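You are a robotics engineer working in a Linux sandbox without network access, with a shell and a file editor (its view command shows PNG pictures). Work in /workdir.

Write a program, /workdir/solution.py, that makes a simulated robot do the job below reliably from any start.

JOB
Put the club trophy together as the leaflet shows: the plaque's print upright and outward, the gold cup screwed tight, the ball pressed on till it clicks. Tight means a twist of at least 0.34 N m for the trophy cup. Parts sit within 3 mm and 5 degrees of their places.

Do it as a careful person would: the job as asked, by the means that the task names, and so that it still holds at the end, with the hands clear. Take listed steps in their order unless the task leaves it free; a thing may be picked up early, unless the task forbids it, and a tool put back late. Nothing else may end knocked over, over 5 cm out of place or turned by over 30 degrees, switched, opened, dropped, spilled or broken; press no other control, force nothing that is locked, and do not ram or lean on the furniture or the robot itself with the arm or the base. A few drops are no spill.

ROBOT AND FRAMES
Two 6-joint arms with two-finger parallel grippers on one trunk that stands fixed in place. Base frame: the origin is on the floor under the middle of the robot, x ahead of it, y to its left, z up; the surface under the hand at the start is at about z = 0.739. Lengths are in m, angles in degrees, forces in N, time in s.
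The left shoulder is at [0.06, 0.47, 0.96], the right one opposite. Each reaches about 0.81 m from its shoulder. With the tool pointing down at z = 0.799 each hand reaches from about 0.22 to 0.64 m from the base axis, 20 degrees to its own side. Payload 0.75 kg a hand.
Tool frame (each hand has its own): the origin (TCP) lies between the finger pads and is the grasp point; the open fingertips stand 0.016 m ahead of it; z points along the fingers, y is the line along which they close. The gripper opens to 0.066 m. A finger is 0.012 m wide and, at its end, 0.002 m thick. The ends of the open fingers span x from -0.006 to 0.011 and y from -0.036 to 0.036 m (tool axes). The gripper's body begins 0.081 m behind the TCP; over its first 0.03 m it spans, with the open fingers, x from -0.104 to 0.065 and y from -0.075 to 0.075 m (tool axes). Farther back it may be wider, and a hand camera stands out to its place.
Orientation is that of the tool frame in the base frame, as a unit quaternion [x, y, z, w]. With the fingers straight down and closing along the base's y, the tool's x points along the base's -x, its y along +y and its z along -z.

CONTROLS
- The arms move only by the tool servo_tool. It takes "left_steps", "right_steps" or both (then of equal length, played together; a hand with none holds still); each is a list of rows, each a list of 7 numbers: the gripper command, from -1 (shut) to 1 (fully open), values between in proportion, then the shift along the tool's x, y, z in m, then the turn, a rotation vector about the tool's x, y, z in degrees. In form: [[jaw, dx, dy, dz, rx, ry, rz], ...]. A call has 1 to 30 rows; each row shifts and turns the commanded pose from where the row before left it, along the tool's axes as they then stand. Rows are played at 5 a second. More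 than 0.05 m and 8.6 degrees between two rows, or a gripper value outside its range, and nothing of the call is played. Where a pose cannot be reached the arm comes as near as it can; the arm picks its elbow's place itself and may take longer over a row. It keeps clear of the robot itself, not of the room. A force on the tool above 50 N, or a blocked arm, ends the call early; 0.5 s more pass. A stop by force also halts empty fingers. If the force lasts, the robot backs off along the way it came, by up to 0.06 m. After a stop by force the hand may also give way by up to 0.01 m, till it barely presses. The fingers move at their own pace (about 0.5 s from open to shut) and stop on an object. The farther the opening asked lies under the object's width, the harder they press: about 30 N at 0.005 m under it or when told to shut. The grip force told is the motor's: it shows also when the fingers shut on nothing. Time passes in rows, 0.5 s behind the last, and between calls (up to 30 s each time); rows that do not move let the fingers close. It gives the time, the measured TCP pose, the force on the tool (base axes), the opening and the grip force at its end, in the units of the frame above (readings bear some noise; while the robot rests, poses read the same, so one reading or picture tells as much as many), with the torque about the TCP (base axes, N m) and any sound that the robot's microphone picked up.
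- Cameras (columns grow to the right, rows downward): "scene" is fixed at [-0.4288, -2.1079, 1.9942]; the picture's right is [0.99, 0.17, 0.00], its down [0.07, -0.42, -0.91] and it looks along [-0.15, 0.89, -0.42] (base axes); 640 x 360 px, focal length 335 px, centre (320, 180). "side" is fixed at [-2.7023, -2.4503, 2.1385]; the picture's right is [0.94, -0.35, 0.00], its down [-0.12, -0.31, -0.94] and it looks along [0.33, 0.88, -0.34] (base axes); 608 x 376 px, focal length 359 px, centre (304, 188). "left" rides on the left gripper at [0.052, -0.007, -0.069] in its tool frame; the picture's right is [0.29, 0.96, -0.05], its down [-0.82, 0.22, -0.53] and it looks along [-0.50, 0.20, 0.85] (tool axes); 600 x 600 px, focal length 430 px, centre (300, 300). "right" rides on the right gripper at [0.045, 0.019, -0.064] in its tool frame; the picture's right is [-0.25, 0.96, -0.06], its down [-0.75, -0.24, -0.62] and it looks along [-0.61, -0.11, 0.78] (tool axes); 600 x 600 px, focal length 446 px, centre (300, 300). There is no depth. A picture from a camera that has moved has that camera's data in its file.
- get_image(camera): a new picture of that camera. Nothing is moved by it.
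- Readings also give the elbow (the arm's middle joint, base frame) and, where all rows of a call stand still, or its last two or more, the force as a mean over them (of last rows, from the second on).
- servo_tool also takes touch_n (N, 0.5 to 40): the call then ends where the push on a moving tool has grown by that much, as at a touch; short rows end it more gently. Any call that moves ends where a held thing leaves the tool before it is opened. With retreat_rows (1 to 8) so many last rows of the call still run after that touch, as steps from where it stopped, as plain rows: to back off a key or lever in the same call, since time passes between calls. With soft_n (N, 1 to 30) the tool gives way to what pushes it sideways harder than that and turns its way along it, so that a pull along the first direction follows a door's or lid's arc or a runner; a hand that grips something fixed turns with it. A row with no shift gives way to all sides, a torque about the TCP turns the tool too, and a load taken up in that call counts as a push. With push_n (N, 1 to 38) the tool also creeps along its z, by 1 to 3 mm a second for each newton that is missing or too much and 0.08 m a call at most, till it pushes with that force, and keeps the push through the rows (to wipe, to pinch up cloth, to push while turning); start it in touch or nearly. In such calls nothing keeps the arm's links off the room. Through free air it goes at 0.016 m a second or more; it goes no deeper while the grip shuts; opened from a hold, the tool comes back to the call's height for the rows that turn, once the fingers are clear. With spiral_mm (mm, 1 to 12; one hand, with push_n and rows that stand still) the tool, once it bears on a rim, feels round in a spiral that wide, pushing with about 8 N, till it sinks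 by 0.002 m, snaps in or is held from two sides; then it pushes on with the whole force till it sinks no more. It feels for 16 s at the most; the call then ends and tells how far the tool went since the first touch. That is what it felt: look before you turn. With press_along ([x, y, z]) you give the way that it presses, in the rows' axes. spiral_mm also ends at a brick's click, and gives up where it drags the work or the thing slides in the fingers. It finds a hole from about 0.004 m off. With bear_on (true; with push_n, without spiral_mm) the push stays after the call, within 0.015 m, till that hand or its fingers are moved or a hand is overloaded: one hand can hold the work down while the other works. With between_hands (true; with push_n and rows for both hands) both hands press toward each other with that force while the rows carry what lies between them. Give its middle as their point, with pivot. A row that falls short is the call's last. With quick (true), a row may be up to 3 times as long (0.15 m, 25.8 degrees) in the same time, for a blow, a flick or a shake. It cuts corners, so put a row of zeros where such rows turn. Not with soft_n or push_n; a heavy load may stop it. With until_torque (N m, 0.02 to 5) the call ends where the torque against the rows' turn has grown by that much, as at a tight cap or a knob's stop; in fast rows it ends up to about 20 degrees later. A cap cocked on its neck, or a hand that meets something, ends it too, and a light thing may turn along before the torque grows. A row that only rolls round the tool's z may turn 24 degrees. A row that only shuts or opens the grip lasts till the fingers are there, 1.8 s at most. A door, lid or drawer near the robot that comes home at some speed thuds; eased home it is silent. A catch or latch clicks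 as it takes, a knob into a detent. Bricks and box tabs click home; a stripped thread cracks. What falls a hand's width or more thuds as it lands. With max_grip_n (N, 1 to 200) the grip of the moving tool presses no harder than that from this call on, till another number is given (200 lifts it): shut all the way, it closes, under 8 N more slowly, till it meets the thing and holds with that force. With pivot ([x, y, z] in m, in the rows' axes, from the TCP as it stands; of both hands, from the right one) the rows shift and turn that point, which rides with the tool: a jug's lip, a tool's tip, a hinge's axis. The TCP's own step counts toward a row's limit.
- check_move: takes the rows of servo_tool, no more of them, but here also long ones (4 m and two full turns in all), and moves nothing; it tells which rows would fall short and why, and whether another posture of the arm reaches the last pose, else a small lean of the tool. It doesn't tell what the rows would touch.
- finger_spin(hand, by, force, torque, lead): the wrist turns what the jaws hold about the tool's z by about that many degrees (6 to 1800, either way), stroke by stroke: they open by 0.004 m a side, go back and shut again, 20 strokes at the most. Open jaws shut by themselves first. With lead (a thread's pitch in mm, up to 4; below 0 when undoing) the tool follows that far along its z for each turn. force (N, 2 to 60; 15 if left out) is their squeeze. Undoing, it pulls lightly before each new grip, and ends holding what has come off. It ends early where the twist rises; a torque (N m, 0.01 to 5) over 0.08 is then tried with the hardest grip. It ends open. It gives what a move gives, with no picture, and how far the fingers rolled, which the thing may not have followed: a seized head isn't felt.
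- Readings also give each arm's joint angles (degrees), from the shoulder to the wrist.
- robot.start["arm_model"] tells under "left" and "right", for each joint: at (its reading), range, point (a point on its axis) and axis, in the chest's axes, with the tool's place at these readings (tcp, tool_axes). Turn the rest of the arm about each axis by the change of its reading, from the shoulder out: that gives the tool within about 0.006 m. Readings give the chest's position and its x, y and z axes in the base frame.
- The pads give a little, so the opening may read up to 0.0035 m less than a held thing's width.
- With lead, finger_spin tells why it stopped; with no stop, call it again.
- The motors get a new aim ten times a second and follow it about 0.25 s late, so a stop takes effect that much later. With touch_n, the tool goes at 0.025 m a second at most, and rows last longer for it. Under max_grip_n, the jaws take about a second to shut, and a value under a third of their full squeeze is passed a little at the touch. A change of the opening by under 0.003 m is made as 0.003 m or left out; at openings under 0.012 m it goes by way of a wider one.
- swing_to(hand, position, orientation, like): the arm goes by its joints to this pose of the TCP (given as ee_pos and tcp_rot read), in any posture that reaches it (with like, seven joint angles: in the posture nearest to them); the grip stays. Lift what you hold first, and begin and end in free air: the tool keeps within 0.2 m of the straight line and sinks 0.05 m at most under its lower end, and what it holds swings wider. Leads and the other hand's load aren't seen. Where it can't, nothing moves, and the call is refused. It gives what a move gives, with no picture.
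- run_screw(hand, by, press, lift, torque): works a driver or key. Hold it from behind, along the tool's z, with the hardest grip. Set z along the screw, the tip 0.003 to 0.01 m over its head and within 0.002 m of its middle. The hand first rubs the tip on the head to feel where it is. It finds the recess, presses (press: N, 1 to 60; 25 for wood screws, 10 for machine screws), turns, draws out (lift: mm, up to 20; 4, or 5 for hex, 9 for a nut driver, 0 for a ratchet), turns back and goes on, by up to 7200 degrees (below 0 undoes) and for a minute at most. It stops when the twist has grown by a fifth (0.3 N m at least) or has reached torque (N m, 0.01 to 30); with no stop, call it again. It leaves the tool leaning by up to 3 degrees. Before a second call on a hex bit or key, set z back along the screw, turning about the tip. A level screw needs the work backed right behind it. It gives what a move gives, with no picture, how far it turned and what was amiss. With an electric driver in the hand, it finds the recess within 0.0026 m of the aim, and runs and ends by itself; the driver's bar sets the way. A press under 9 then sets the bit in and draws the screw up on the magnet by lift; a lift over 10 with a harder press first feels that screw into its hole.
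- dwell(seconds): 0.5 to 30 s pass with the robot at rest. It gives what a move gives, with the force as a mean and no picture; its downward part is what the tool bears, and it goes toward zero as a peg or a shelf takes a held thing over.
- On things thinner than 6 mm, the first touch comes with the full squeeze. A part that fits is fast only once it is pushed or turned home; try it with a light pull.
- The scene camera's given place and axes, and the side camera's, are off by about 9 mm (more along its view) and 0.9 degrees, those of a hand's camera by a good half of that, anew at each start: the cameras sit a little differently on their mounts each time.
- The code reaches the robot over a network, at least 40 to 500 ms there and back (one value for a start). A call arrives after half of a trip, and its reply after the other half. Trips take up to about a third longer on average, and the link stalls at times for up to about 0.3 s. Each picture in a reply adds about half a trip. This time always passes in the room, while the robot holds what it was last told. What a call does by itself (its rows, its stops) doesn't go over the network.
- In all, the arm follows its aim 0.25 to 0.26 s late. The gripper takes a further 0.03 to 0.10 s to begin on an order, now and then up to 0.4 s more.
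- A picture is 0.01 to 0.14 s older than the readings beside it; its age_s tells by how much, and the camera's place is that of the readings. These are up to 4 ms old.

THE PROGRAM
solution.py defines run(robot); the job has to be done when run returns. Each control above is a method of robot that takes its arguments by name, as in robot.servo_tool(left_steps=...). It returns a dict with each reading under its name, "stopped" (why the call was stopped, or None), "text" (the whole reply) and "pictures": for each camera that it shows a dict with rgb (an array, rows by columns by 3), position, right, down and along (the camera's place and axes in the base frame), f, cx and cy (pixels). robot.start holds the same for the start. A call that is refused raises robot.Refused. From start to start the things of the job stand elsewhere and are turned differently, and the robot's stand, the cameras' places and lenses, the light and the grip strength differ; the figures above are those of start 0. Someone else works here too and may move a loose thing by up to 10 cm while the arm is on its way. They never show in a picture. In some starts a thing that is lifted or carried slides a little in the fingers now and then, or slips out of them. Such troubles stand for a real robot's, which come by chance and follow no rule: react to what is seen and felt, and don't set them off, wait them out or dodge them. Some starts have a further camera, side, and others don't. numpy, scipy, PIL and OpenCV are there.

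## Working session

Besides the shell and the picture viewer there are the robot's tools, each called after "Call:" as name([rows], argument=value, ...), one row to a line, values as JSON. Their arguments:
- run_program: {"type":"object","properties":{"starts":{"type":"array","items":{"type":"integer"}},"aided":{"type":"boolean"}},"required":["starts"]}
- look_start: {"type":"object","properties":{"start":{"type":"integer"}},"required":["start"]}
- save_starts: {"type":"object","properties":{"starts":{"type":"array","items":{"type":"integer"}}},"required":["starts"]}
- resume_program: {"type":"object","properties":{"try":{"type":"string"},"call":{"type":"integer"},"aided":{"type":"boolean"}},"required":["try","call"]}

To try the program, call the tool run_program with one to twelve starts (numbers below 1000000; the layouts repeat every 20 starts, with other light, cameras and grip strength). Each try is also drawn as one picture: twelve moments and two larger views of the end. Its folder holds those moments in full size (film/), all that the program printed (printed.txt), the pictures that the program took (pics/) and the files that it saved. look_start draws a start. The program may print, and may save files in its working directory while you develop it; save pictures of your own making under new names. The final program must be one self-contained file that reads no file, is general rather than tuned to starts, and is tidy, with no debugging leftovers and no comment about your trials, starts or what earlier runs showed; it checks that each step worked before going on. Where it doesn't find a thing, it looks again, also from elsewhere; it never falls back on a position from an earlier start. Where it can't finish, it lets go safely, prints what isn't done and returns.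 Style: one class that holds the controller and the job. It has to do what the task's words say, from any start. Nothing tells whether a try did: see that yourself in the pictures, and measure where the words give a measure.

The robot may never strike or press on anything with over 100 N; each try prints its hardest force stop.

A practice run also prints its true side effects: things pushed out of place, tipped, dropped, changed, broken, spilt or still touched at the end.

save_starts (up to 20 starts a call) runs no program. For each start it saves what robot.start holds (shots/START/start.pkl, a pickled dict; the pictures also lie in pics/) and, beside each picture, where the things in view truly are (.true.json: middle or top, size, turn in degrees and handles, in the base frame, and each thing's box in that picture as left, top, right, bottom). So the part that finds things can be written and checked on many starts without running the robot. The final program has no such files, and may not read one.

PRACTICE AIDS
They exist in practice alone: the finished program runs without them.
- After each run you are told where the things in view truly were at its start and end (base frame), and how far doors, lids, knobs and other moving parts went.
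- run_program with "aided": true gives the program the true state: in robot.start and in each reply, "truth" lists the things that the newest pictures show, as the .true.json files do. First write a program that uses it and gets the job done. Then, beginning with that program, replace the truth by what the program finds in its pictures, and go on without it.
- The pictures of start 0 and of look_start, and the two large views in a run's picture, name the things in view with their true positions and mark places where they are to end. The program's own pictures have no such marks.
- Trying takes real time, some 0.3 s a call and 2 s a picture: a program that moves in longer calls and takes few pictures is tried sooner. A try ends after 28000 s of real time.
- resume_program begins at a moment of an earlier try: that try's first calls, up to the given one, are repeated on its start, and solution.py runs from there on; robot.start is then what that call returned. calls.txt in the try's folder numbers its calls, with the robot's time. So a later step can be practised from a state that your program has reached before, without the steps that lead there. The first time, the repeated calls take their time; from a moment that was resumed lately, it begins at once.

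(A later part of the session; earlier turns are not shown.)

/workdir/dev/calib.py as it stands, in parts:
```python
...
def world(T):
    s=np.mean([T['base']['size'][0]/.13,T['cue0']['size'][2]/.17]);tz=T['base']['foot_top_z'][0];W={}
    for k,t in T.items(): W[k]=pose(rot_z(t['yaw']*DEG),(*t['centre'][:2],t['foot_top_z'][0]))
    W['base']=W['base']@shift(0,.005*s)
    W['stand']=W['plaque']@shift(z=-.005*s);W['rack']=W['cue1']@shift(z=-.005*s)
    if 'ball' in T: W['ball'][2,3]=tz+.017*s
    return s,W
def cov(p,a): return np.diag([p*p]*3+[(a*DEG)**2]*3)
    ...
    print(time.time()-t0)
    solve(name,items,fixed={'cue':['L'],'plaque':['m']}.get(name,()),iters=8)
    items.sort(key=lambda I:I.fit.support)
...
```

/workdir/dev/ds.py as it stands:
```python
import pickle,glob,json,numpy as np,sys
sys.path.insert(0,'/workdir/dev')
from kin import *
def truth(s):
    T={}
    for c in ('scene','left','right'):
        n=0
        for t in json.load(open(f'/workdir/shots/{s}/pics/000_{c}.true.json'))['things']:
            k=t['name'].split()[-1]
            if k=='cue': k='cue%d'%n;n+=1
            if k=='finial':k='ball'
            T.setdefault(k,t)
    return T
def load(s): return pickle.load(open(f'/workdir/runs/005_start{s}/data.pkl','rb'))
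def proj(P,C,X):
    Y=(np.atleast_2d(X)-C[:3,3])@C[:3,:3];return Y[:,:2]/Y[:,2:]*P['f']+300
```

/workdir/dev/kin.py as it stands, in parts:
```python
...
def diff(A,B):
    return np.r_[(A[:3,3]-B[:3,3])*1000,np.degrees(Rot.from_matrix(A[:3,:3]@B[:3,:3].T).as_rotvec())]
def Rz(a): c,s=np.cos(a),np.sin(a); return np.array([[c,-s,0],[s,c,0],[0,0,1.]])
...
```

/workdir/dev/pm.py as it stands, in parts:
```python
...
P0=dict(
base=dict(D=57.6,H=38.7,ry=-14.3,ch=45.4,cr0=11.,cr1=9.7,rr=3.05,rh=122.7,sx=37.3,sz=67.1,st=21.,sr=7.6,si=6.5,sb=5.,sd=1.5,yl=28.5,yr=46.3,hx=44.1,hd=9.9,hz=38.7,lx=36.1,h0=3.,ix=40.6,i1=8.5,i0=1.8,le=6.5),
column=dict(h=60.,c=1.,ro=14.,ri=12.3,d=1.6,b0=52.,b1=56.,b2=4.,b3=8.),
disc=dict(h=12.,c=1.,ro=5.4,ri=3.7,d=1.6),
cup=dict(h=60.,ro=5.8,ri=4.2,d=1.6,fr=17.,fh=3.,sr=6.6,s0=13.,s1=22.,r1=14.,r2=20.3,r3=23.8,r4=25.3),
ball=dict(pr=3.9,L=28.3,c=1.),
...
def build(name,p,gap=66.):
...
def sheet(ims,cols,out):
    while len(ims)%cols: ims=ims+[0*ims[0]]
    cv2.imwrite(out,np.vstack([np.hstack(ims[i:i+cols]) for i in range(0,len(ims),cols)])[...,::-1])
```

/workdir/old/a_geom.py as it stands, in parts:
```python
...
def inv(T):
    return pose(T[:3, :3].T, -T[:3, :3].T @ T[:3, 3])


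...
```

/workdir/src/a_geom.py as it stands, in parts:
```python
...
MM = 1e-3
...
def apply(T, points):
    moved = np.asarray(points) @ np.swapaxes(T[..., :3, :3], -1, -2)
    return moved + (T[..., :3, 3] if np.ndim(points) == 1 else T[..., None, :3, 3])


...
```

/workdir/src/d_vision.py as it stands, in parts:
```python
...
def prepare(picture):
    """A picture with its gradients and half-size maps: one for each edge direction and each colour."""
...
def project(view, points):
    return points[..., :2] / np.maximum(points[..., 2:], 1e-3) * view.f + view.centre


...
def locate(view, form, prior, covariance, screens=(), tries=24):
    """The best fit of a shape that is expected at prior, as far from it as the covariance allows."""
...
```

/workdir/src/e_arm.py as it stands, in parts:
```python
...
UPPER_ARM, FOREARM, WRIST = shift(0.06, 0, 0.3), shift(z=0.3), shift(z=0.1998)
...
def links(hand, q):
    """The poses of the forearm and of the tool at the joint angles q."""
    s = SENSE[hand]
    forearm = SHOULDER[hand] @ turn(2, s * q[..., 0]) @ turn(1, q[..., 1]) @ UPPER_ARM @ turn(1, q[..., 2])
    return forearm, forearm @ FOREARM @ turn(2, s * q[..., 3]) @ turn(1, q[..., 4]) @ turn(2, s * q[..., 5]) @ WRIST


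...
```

Call:
run_program(starts=[0,7], aided=true)

```text
start 0: the program ran to its end; ended at 427 s after 246 calls; force stops 0; side effects: none; picture: runs/009_start0/film.png
truly, at the start (base frame, m): trophy base middle [0.543, 0.0, 0.798], turned -161.0 degrees; model cue middle [0.555, -0.18, 0.826], turned -86.0 degrees; model cue middle [0.559, -0.233, 0.826], turned -86.0 degrees; trophy column middle [0.395, 0.108, 0.768], turned 140.0 degrees; marble disc middle [0.466, 0.137, 0.745], turned 81.0 degrees; plaque middle [0.427, -0.211, 0.768], turned -86.0 degrees; trophy cup middle [0.538, 0.235, 0.768], turned 8.0 degrees; ball finial middle [0.424, -0.089, 0.753], turned 99.0 degrees
truly, at the end (base frame, m): trophy base middle [0.543, 0.0, 0.798], turned -161.0 degrees; model cue middle [0.555, -0.18, 0.826], turned -86.0 degrees; model cue middle [0.559, -0.233, 0.826], turned -86.0 degrees; trophy column middle [0.395, 0.108, 0.768], turned 140.0 degrees; marble disc middle [0.466, 0.137, 0.745], turned 81.0 degrees; plaque middle [0.427, -0.211, 0.768], turned -86.0 degrees; trophy cup middle [0.538, 0.235, 0.768], turned 8.0 degrees; ball finial middle [0.424, -0.089, 0.753], turned 99.0 degrees; polisher leaflet middle [0.769, -0.521, 0.867], turned 4.0 degrees; wiring chart middle [0.742, -0.185, 0.867], turned 94.0 degrees
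/workdir/runs/009_start0 True 2
t: 2.4
left_ee_pos: [0.3021, 0.2473, 1.0709]
left_tcp_rot: [0.0, 1.0, 0.01, -0.008]
left_contact_force: [2.9, -3.5, 1.4]
left_moment: [-0.11, -0.05, 0.0]
left_finger_gap: 0.0659
left_finger_force: 0.0
left_joint angles: [42.7, -4.9, 0.0, 93.6, -0.1, 92.7, 42.6]
left_elbow: [0.0849, 0.4469, 1.2641]
right_ee_pos: [0.3024, -0.2449, 1.0704]
right_tcp_rot: [0.001, 1.0, -0.008, -0.007]
right_contact_force: [3.2, 4.4, 1.8]
right_moment: [0.17, -0.06, 0.04]
right_finger_gap: 0.0659
right_finger_force: 0.1
right_joint angles: [42.9, -4.6, 0.0, 93.4, -0.1, 92.5, 42.9]
right_elbow: [0.0858, -0.446, 1.2641]
chest position: [0.0, -0.0001, 0.96]
chest axes: [[1.0, 0.0, 0.0], [0.0, 1.0, 0.0], [0.0, 0.0, 1.0]]
['stopped', 'text', 't', 'left_ee_pos', 'left_tcp_rot', 'left_contact_force', 'left_moment', 'left_finger_gap', 'left_finger_force', 'left_joint angles', 'left_elbow', 'right_ee_pos', 'right_tcp_rot', 'right_contact_force', 'right_moment', 'right_finger_gap', 'right_finger_force', 'right_joint angles', 'right_elbow', 'chest position', 'chest axes', 'truth', 'pictures']
[34.42463637 -9.07536363]
every row is in reach

start 7: the program ran to its end; ended at 451 s after 246 calls; force stops 0; side effects: none; picture: runs/009_start7/film.png
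truly, at the start (base frame, m): trophy base middle [0.432, 0.017, 0.796], turned -90.0 degrees; model cue middle [0.55, -0.209, 0.826], turned -85.0 degrees; model cue middle [0.554, -0.265, 0.826], turned -85.0 degrees; trophy column middle [0.412, 0.186, 0.764], turned -46.0 degrees; marble disc middle [0.335, 0.192, 0.739], turned -89.0 degrees; plaque middle [0.422, -0.245, 0.764], turned -85.0 degrees; trophy cup middle [0.406, 0.346, 0.764], turned 2.0 degrees; ball finial middle [0.489, -0.269, 0.753], turned -51.0 degrees; trophy leaflet middle [0.704, 0.224, 0.869], turned -85.0 degrees
truly, at the end (base frame, m): trophy base middle [0.432, 0.017, 0.796], turned -90.0 degrees; model cue middle [0.55, -0.209, 0.826], turned -85.0 degrees; model cue middle [0.554, -0.265, 0.826], turned -85.0 degrees; trophy column middle [0.412, 0.186, 0.764], turned -46.0 degrees; marble disc middle [0.335, 0.192, 0.739], turned -89.0 degrees; plaque middle [0.422, -0.245, 0.764], turned -85.0 degrees; trophy cup middle [0.406, 0.346, 0.764], turned 2.0 degrees; ball finial middle [0.489, -0.269, 0.753], turned -51.0 degrees; polisher leaflet middle [0.767, -0.55, 0.869], turned 5.0 degrees; wiring chart middle [0.737, -0.215, 0.869], turned 95.0 degrees
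/workdir/runs/009_start7 True 2
t: 2.5
left_ee_pos: [0.3037, 0.2477, 1.0705]
left_tcp_rot: [0.001, 1.0, 0.009, -0.011]
left_contact_force: [3.8, -2.4, 1.0]
left_moment: [-0.14, -0.14, 0.02]
left_finger_gap: 0.066
left_finger_force: 0.1
left_joint angles: [42.3, -4.6, 0.0, 93.4, 0.1, 92.8, 42.2]
left_elbow: [0.0859, 0.446, 1.2642]
right_ee_pos: [0.3023, -0.2463, 1.0706]
right_tcp_rot: [-0.001, 1.0, -0.01, -0.011]
right_contact_force: [4.1, 4.5, 2.4]
right_moment: [-0.13, 0.13, -0.04]
right_finger_gap: 0.066
right_finger_force: 0.0
right_joint angles: [42.7, -4.5, 0.0, 93.3, 0.1, 93.0, 42.5]
right_elbow: [0.086, -0.4459, 1.2638]
chest position: [0.0001, -0.0, 0.9599]
chest axes: [[1.0, 0.0, 0.0], [0.0, 1.0, 0.0], [0.0, 0.0, 1.0]]
['stopped', 'text', 't', 'left_ee_pos', 'left_tcp_rot', 'left_contact_force', 'left_moment', 'left_finger_gap', 'left_finger_force', 'left_joint angles', 'left_elbow', 'right_ee_pos', 'right_tcp_rot', 'right_contact_force', 'right_moment', 'right_finger_gap', 'right_finger_force', 'right_joint angles', 'right_elbow', 'chest position', 'chest axes', 'truth', 'pictures']
[34.42463637 -9.07536363]
every row is in reach
```

```bash
cd /workdir && cat > /tmp/a.py <<'E'
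exec(open('src/a_geom.py').read());exec(open('src/e_arm.py').read())
import pickle
np.set_printoptions(precision=2,suppress=True,linewidth=220)
for s in (0,7):
    L=pickle.load(open(f'runs/009_start{s}/log.pkl','rb'))
    for mode in ('swing','servo','servo5'):
        for j in (0,2,4):
            M=np.degrees([l[3] for l in L if l[0]==(mode,j)]);d=np.diff(M,axis=0)
            print(mode,j,'sd',d.std(0),'steps',np.round(d[:,j]*100).astype(int))
    X=[];Y=[]
    for a,b in zip(L,L[1:]):
        if b[0] in 'rs' if isinstance(b[0],str) else 0:
            F,T=links('right',b[3]);g=np.hypot(*(T[:2,3]-[.06,-.47]))
            w=np.hypot(*((T@inv(WRIST))[:2,3]-[.06,-.47]))
            X.append((b[0]=='s',w,*np.sign(b[2]-a[2])));Y.append(np.degrees(b[3]-b[2]))
    X=np.array(X);Y=np.array(Y)
    for j in range(6):
        o=''
        for slow in(0,1):
          for sg in(1,-1):
            m=(X[:,0]==slow)&(X[:,2+j]==sg);A=np.c_[np.ones(m.sum()),X[m,1]-.4];c=np.linalg.lstsq(A,Y[m,j],rcond=None)[0]
            o+=' | %5.2f %5.2f sd %.2f'%(*c,(Y[m,j]-A@c).std())
        print(j,o)
E
python /tmp/a.py
```

```text
swing 0 sd [0.15 0.02 0.1  0.04 0.12 0.07] steps [ 15  14   9  17  25  14  13   2   1  -7 -27 -20 -12 -11  -1 -16 -18]
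swing 2 sd [0.04 0.02 0.22 0.03 0.12 0.05] steps [ 36  22  25  27   1  11  17   3 -26 -30  -4  -2   0   1 -22   0 -53]
swing 4 sd [0.01 0.04 0.12 0.03 0.25 0.03] steps [  0   0  -3  61   0   0  -5   3   0   0   6   3   0 -51   0   4 -68]
servo 0 sd [0.14 0.01 0.05 0.04 0.06 0.08] steps [  1  19  21  16  17  14   1   0   1  -7 -25 -12  -9   0 -19 -16 -10]
servo 2 sd [0.04 0.02 0.26 0.04 0.2  0.03] steps [ 11   9   0  34  75 -18 -19   0   1  -9 -50   0   3  -9 -27 -17 -18]
servo 4 sd [0.01 0.02 0.07 0.02 0.18 0.01] steps [ -4   4  40   1  47   1  11   1   0 -31  -2   0 -11   4  -7 -17 -18]
servo5 0 sd [0.15 0.02 0.19 0.03 0.2  0.08] steps [ 10  11  13  24  13  12  18   0  -3 -23  -5 -27  -5  -9 -20 -25  -8]
servo5 2 sd [0.01 0.02 0.29 0.02 0.26 0.01] steps [-42   4  30  22  50  -8   1   9  -4  -4 -51 -50  11   0 -50 -33  20]
servo5 4 sd [0.02 0.02 0.16 0.03 0.2  0.01] steps [  0  -5  -4  54  11  13   6  10  17 -19   0   0 -21   1 -51   0   0]
0  | -0.34 -0.06 sd 0.17 |  0.18 -0.17 sd 0.17 | -0.26  0.70 sd 0.17 |  0.12 -0.18 sd 0.11
1  |  0.38  0.56 sd 0.21 |  2.25  3.92 sd 0.41 |  0.44  2.88 sd 0.19 |  2.50  5.83 sd 0.21
2  | -0.41 -0.03 sd 0.16 |  0.21 -1.70 sd 0.66 | -0.42 -0.37 sd 0.22 |  0.18 -4.27 sd 0.47
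3  | -0.31 -0.00 sd 0.21 |  0.23  0.07 sd 0.17 | -0.27  0.32 sd 0.23 |  0.28  0.29 sd 0.16
4  | -0.08 -1.43 sd 0.24 |  0.71  1.44 sd 0.18 |  0.06  0.99 sd 0.19 |  0.70  1.21 sd 0.26
5  | -0.41 -0.27 sd 0.20 |  0.26 -0.46 sd 0.26 | -0.32  1.30 sd 0.29 |  0.15 -0.44 sd 0.23
swing 0 sd [0.16 0.05 0.1  0.05 0.07 0.07] steps [ 14  15  13  15  19  24  16  -1  -2 -15 -19  -1 -17 -19 -21  -5 -23]
swing 2 sd [0.02 0.02 0.2  0.04 0.11 0.02] steps [  8  -1   0  54   1  12  26   0   3 -39  -4 -32  -1   2 -24   3   0]
swing 4 sd [0.02 0.02 0.08 0.04 0.23 0.02] steps [  0   4  47  19  -1  13   4   0   0   2   2  -1   1  -1 -76  -6 -24]
servo 0 sd [0.13 0.03 0.06 0.02 0.08 0.06] steps [ 14  13  11  20  20  14   2   0   3  -7  -9 -19  -8 -17  -6 -24  -7]
servo 2 sd [0.02 0.02 0.22 0.05 0.16 0.03] steps [  9   0   5  -1  -1  41   9   0   5   1 -28 -12 -39   1  -1 -63   1]
servo 4 sd [0.01 0.02 0.06 0.04 0.19 0.  ] steps [ -1   0   0   0  50   8   0   0   0  -4  -5   1   0 -58  -1 -19 -11]
servo5 0 sd [0.14 0.03 0.04 0.03 0.05 0.11] steps [ 13  15   9  11  21  19  12   0   0  -9 -26  -7 -19 -11 -16 -16 -14]
servo5 2 sd [0.02 0.04 0.24 0.02 0.07 0.01] steps [ 50  23  -1  16   0  43  -4  27 -27 -18 -21  -8 -25 -15 -41  -1 -13]
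servo5 4 sd [0.01 0.01 0.12 0.02 0.26 0.02] steps [  0   1   0  78  -1   2  -4  11   9   6   0 -22   0 -45  -3   0 -47]
0  | -0.31  0.39 sd 0.16 |  0.15 -0.11 sd 0.12 | -0.26  0.36 sd 0.15 |  0.18 -0.79 sd 0.11
1  |  0.41  1.01 sd 0.21 |  2.30  3.34 sd 0.35 |  0.49  2.79 sd 0.20 |  2.54  5.70 sd 0.14
2  | -0.44  0.27 sd 0.22 |  0.31 -1.76 sd 0.32 | -0.54 -1.32 sd 0.22 |  0.15 -4.40 sd 0.38
3  | -0.28  0.60 sd 0.22 |  0.29  0.24 sd 0.17 | -0.34  0.03 sd 0.27 |  0.24  0.55 sd 0.21
4  | -0.09 -0.21 sd 0.28 |  0.68  0.42 sd 0.22 |  0.10  1.69 sd 0.27 |  0.62  1.16 sd 0.23
5  | -0.39  0.62 sd 0.21 |  0.22 -0.60 sd 0.24 | -0.33  1.19 sd 0.19 |  0.17 -1.45 sd 0.22
```

```bash
cd /workdir && ls runs/009_start7/film | head -20; python -c "
from PIL import Image
im=Image.open('runs/009_start7/film.png');print(im.size)"
```

```text
00_0s.png
01_23s.png
02_44s.png
03_65s.png
04_87s.png
05_109s.png
06_146s.png
07_184s.png
08_230s.png
09_291s.png
10_365s.png
11_451s.png
(1280, 1000)
```

View /workdir/runs/009_start7/film.png

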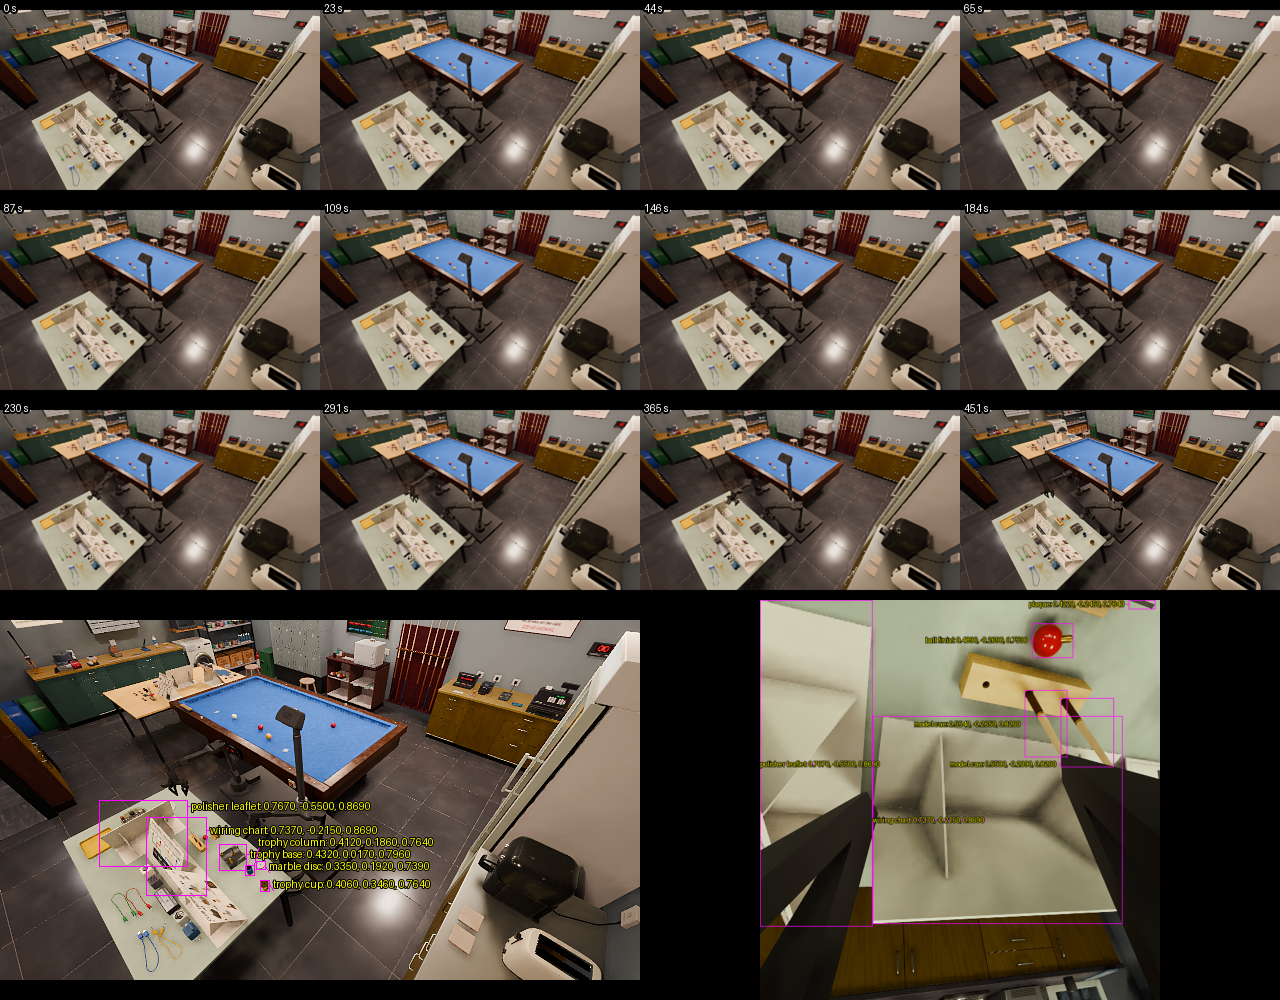

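```bash
cd /workdir && cat > /tmp/a.py <<'E'
import sys,json,glob;sys.path.insert(0,'dev')
import ds,numpy as np
np.set_printoptions(precision=3,suppress=True,linewidth=220)
for s in range(20):
    T=ds.truth(s);c=T['cue1'];R=ds.Rz(np.radians(c['yaw']+90));o=np.r_[c['centre'][:2],T['base']['foot_top_z'][0]];seen={}
    for f in glob.glob(f'shots/{s}/pics/*.true.json')+glob.glob(f'shots/{s+20}/pics/*.true.json'):
        for t in json.load(open(f))['things']:
            if 'leaflet' in t['name'] or 'chart' in t['name']:
                p=(t['centre']-o)@R;h=np.abs(R.T@ds.Rz(np.radians(t['yaw'])))@t['size']/2
                seen[t['name'][:3]]='x %.2f..%.2f y %.2f..%.2f z %.2f'%(p[0]-h[0],p[0]+h[0],p[1]-h[1],p[1]+h[1],p[2]+h[2])
    P=np.array([(T[k]['centre']-o)@R for k in('base','column','disc','cup','ball') if k in T])
    print(s,'parts x %.2f..%.2f y %.2f..%.2f base %.2f'%(P[:,0].min(),P[:,0].max(),P[:,1].min(),P[:,1].max(),P[0,0]),sorted(seen.items()))
E
python /tmp/a.py
python - <<'E'
import json
p=json.load(open('/workdir/dev/params.json'))
p['rack']=dict(x=77.4,y=20.5,h=28,r=5,d=55.)
p['cue'].update(z1=62.,z2=66.)
p['stand'].update(h=5.,h2=19.)
json.dump(p,open('/workdir/dev/params.json','w'))
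E
sed -i "s/'plaque':\['m'\]}/'plaque':['m'],'rack':['d']}/" dev/calib.py && python dev/calib.py rack cue stand && python -c "
import cv2,numpy as np
cv2.imwrite('/tmp/m.png',np.vstack([cv2.imread(f'/tmp/c_{n}.png') for n in('rack','cue','stand')]))"
```

```text
0 parts x -0.14..0.01 y 0.15..0.47 base 0.00 [('tro', 'x 0.09..0.28 y 0.27..0.68 z 0.26')]
1 parts x -0.10..-0.01 y -0.12..0.62 base -0.08 [('tro', 'x 0.11..0.30 y 0.27..0.67 z 0.26'), ('wir', 'x 0.09..0.28 y -0.17..0.24 z 0.26')]
2 parts x -0.18..0.01 y 0.10..0.50 base -0.03 [('tro', 'x 0.10..0.28 y 0.29..0.68 z 0.25'), ('wir', 'x 0.10..0.28 y -0.16..0.23 z 0.25')]
3 parts x -0.11..-0.03 y -0.08..0.51 base -0.03 [('tro', 'x 0.06..0.30 y 0.27..0.70 z 0.25'), ('wir', 'x 0.09..0.28 y -0.17..0.24 z 0.25')]
4 parts x -0.19..0.01 y 0.14..0.46 base -0.01 [('tro', 'x 0.09..0.28 y 0.25..0.68 z 0.27'), ('wir', 'x 0.09..0.28 y -0.18..0.25 z 0.27')]
5 parts x -0.19..-0.01 y 0.01..0.49 base -0.01 [('tro', 'x 0.09..0.30 y 0.28..0.69 z 0.26'), ('wir', 'x 0.09..0.28 y -0.17..0.24 z 0.26')]
6 parts x -0.18..-0.05 y 0.06..0.52 base -0.05 [('tro', 'x 0.10..0.30 y 0.27..0.70 z 0.27'), ('wir', 'x 0.09..0.28 y -0.18..0.25 z 0.27')]
7 parts x -0.18..-0.07 y 0.00..0.62 base -0.10 [('tro', 'x 0.09..0.29 y 0.26..0.69 z 0.27')]
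8 parts x -0.19..0.03 y 0.03..0.49 base -0.14 [('tro', 'x 0.08..0.27 y 0.27..0.69 z 0.26'), ('wir', 'x 0.09..0.28 y -0.17..0.24 z 0.26')]
9 parts x -0.16..-0.03 y 0.11..0.57 base -0.03 [('tro', 'x 0.10..0.28 y 0.26..0.66 z 0.25'), ('wir', 'x 0.10..0.28 y -0.16..0.23 z 0.25')]
10 parts x -0.19..0.02 y -0.15..0.52 base -0.05 [('tro', 'x 0.09..0.29 y 0.25..0.68 z 0.27')]
11 parts x -0.09..0.01 y -0.10..0.50 base -0.09 [('tro', 'x 0.09..0.30 y 0.27..0.68 z 0.25'), ('wir', 'x 0.10..0.28 y -0.16..0.23 z 0.25')]
12 parts x -0.18..0.00 y 0.01..0.55 base -0.10 [('tro', 'x 0.09..0.29 y 0.25..0.68 z 0.27'), ('wir', 'x 0.09..0.28 y -0.18..0.25 z 0.27')]
13 parts x -0.19..-0.04 y 0.01..0.59 base -0.04 [('tro', 'x 0.09..0.29 y 0.25..0.68 z 0.27'), ('wir', 'x 0.09..0.28 y -0.18..0.25 z 0.27')]
14 parts x -0.19..-0.01 y 0.01..0.62 base -0.06 [('tro', 'x 0.10..0.28 y 0.26..0.66 z 0.25'), ('wir', 'x 0.09..0.28 y -0.16..0.24 z 0.25')]
15 parts x -0.12..-0.06 y -0.03..0.58 base -0.12 [('tro', 'x 0.09..0.29 y 0.25..0.68 z 0.27'), ('wir', 'x 0.09..0.28 y -0.18..0.25 z 0.27')]
16 parts x -0.19..0.06 y -0.09..0.56 base -0.04 [('tro', 'x 0.09..0.29 y 0.25..0.68 z 0.27')]
17 parts x -0.18..-0.01 y 0.04..0.40 base -0.04 [('tro', 'x 0.12..0.30 y 0.28..0.67 z 0.25'), ('wir', 'x 0.10..0.28 y -0.16..0.23 z 0.25')]
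18 parts x -0.19..-0.01 y 0.05..0.59 base -0.03 [('tro', 'x 0.09..0.30 y 0.28..0.68 z 0.25'), ('wir', 'x 0.10..0.28 y -0.16..0.23 z 0.25')]
19 parts x -0.13..0.05 y 0.12..0.57 base -0.10 [('tro', 'x 0.06..0.29 y 0.26..0.68 z 0.26'), ('wir', 'x 0.09..0.28 y -0.17..0.24 z 0.26')]
3.177537202835083
rack 18 support [0.66 0.79 0.85] {'x': 78.2, 'y': 20.73, 'h': 25.53, 'r': 4.07, 'd': 55.0} sd [0.11 0.04 0.14 0.05]
4.751079082489014
cue 36 support [0.62 0.71 0.77] {'L': 170.0, 'r0': 4.66, 'r1': 4.61, 'r2': 2.84, 'z1': 75.61, 'z2': 75.6, 'z3': 161.94, 'z4': 168.02} sd [0.06 0.03 0.03 0.56 0.56 0.07 0.05]
3.079702138900757
stand 18 support [0.4  0.54 0.75] {'x': 25.11, 'y': 25.17, 'h': 4.27, 'y2': 13.71, 'y1': 2.72, 'h2': 17.69} sd [0.32 0.32 0.09 0.17 0.04 0.24]
```

View /tmp/m.png

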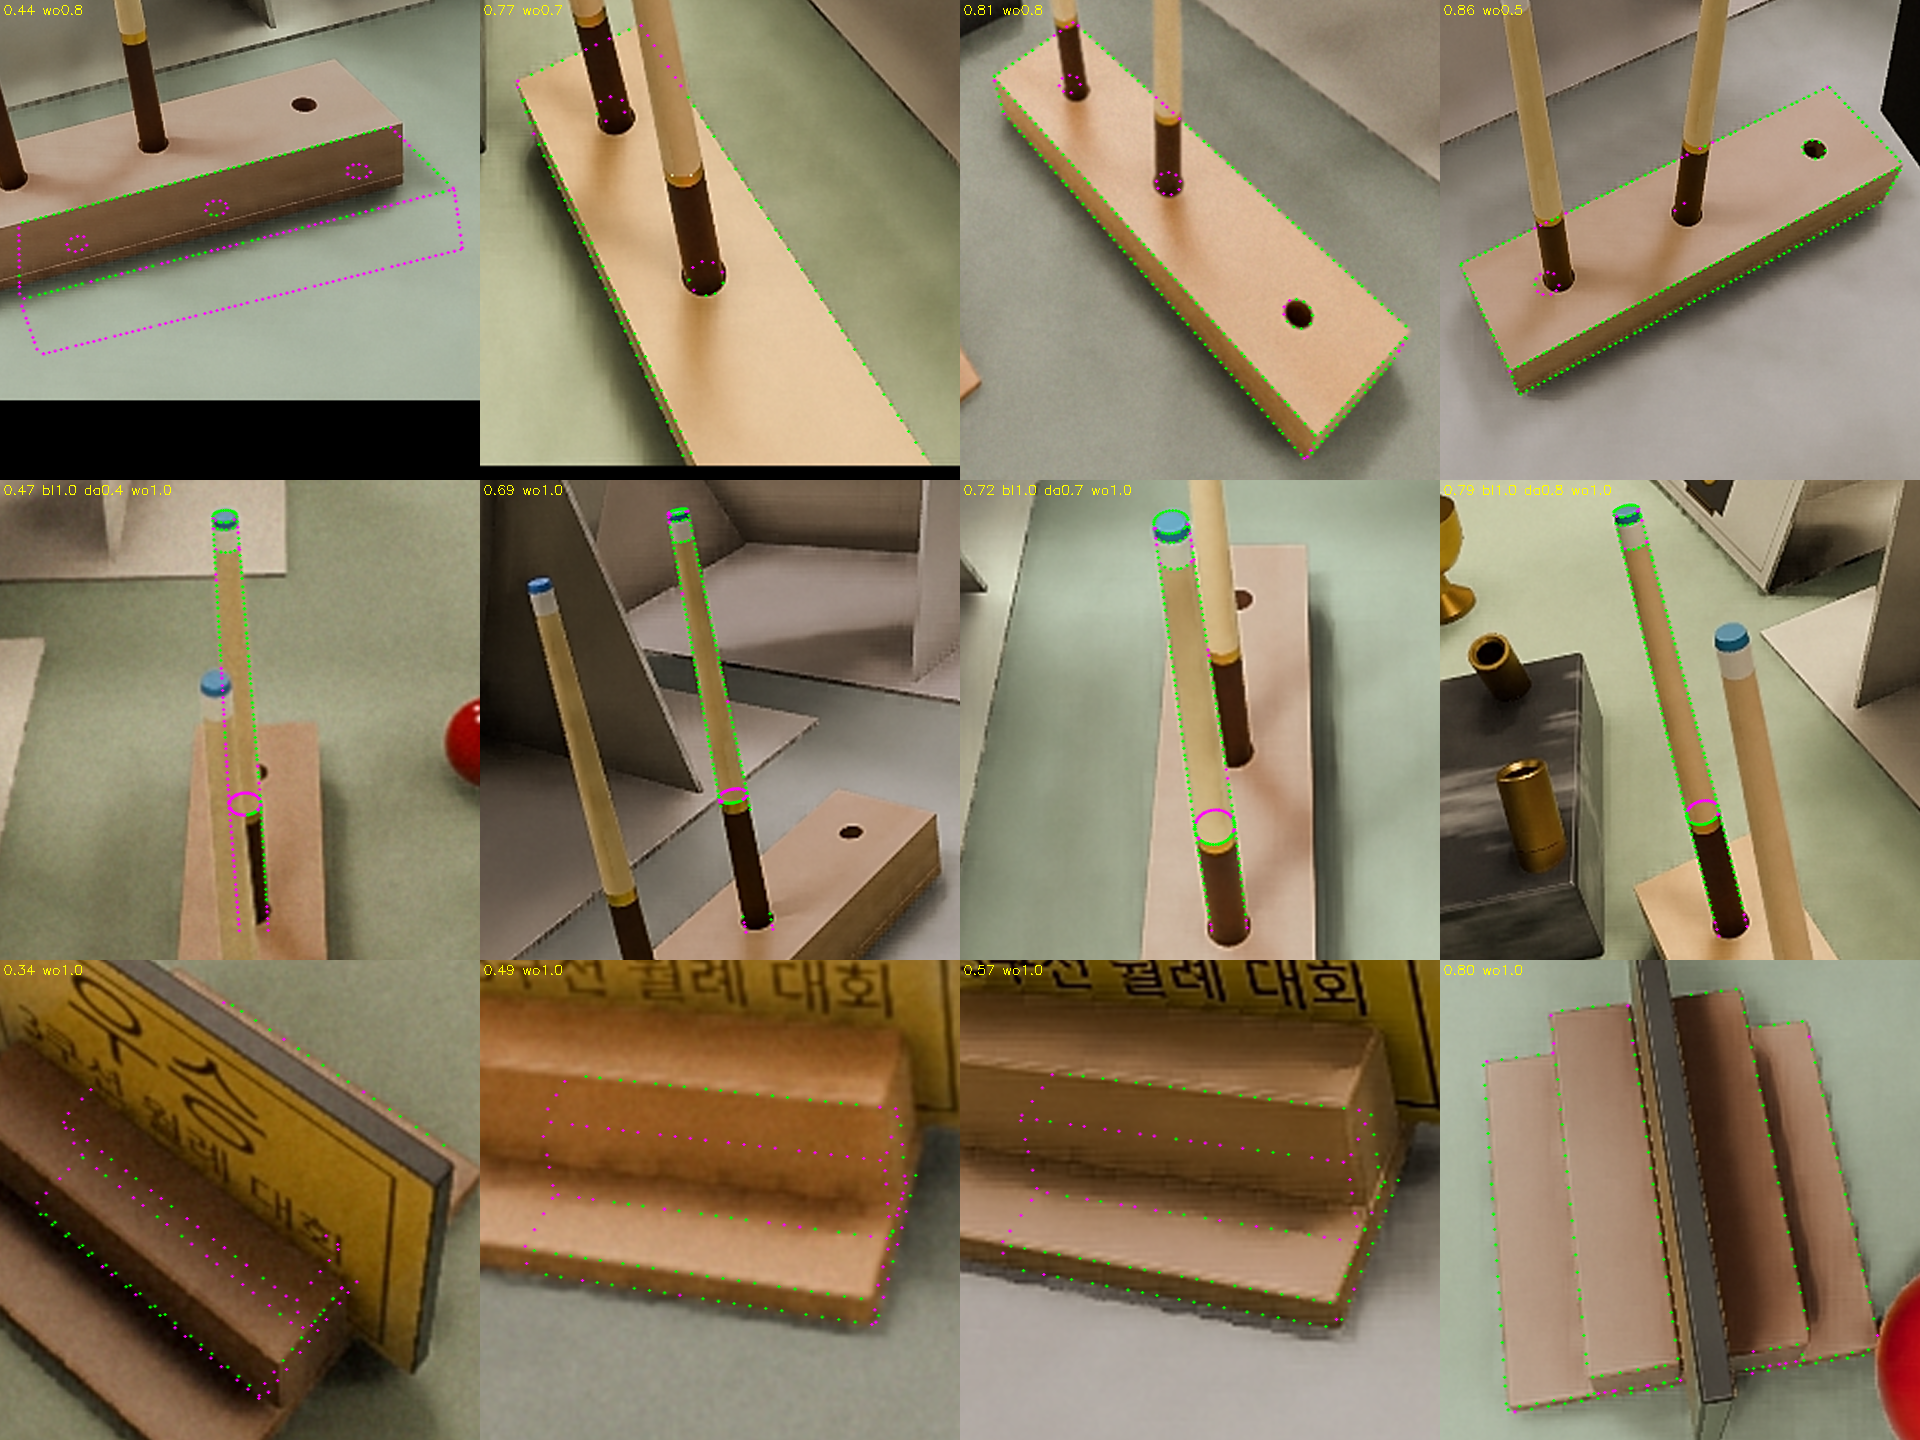

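```bash
cd /workdir && python - <<'E'
import json
p=json.load(open('/workdir/dev/params.json'))
p['rack']=dict(x=85,y=22.5,h=27.7,r=5,d=55.)
p['cue'].update(z1=71.5,z2=75.5)
p['stand']=dict(x=30,y=30,h=5.,y2=16,y1=3,h2=21.)
json.dump(p,open('/workdir/dev/params.json','w'))
E
python dev/calib.py rack cue stand && cat > /tmp/a.py <<'E'
import sys;sys.path.insert(0,'dev')
from calib import *
F=build('plaque',P0['plaque']);ims=[]
for st in (0,1,2,3,6,14):
    s,W=world(ds.truth(st))
    for d in ds.load(st):
        if d['tag'].endswith('plaque'):
            v=prepare(d['pic']);T=inv(ds.cam(d['pic']))@W['plaque'];T[:3,3]/=s
            f=locate(v,F,T,cov(.012,3));g=np.sign(inv(f.pose)[1,3])
            X,Z=np.meshgrid(np.linspace(-40,40,200),np.linspace(50,0,125));px=project(v,apply(f.pose,np.dstack([X,0*X+2*g,Z])*MM)).astype(np.float32)
            ims.append(cv2.remap(v.rgb,px[...,0],px[...,1],1))
sheet(ims,6,'/tmp/m.png')
a=cv2.imread('/tmp/m.png');cv2.imwrite('/tmp/m.png',np.vstack([a,cv2.resize(cv2.imread('/tmp/c_stand.png'),(1200,300))]))
E
python /tmp/a.py
```

```text
2.919855833053589
rack 18 support [0.73 0.8  0.86] {'x': 84.91, 'y': 22.47, 'h': 27.65, 'r': 5.59, 'd': 55.0} sd [0.12 0.04 0.14 0.04]
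4.786460638046265
cue 36 support [0.71 0.79 0.87] {'L': 170.0, 'r0': 4.64, 'r1': 4.59, 'r2': 2.85, 'z1': 73.5, 'z2': 77.19, 'z3': 161.98, 'z4': 168.04} sd [0.06 0.04 0.03 0.78 0.75 0.08 0.05]
3.1702351570129395
stand 18 support [0.59 0.71 0.77] {'x': 29.78, 'y': 29.72, 'h': 4.2, 'y2': 16.28, 'y1': 3.08, 'h2': 20.16} sd [0.35 0.35 0.07 0.19 0.04 0.25]
```

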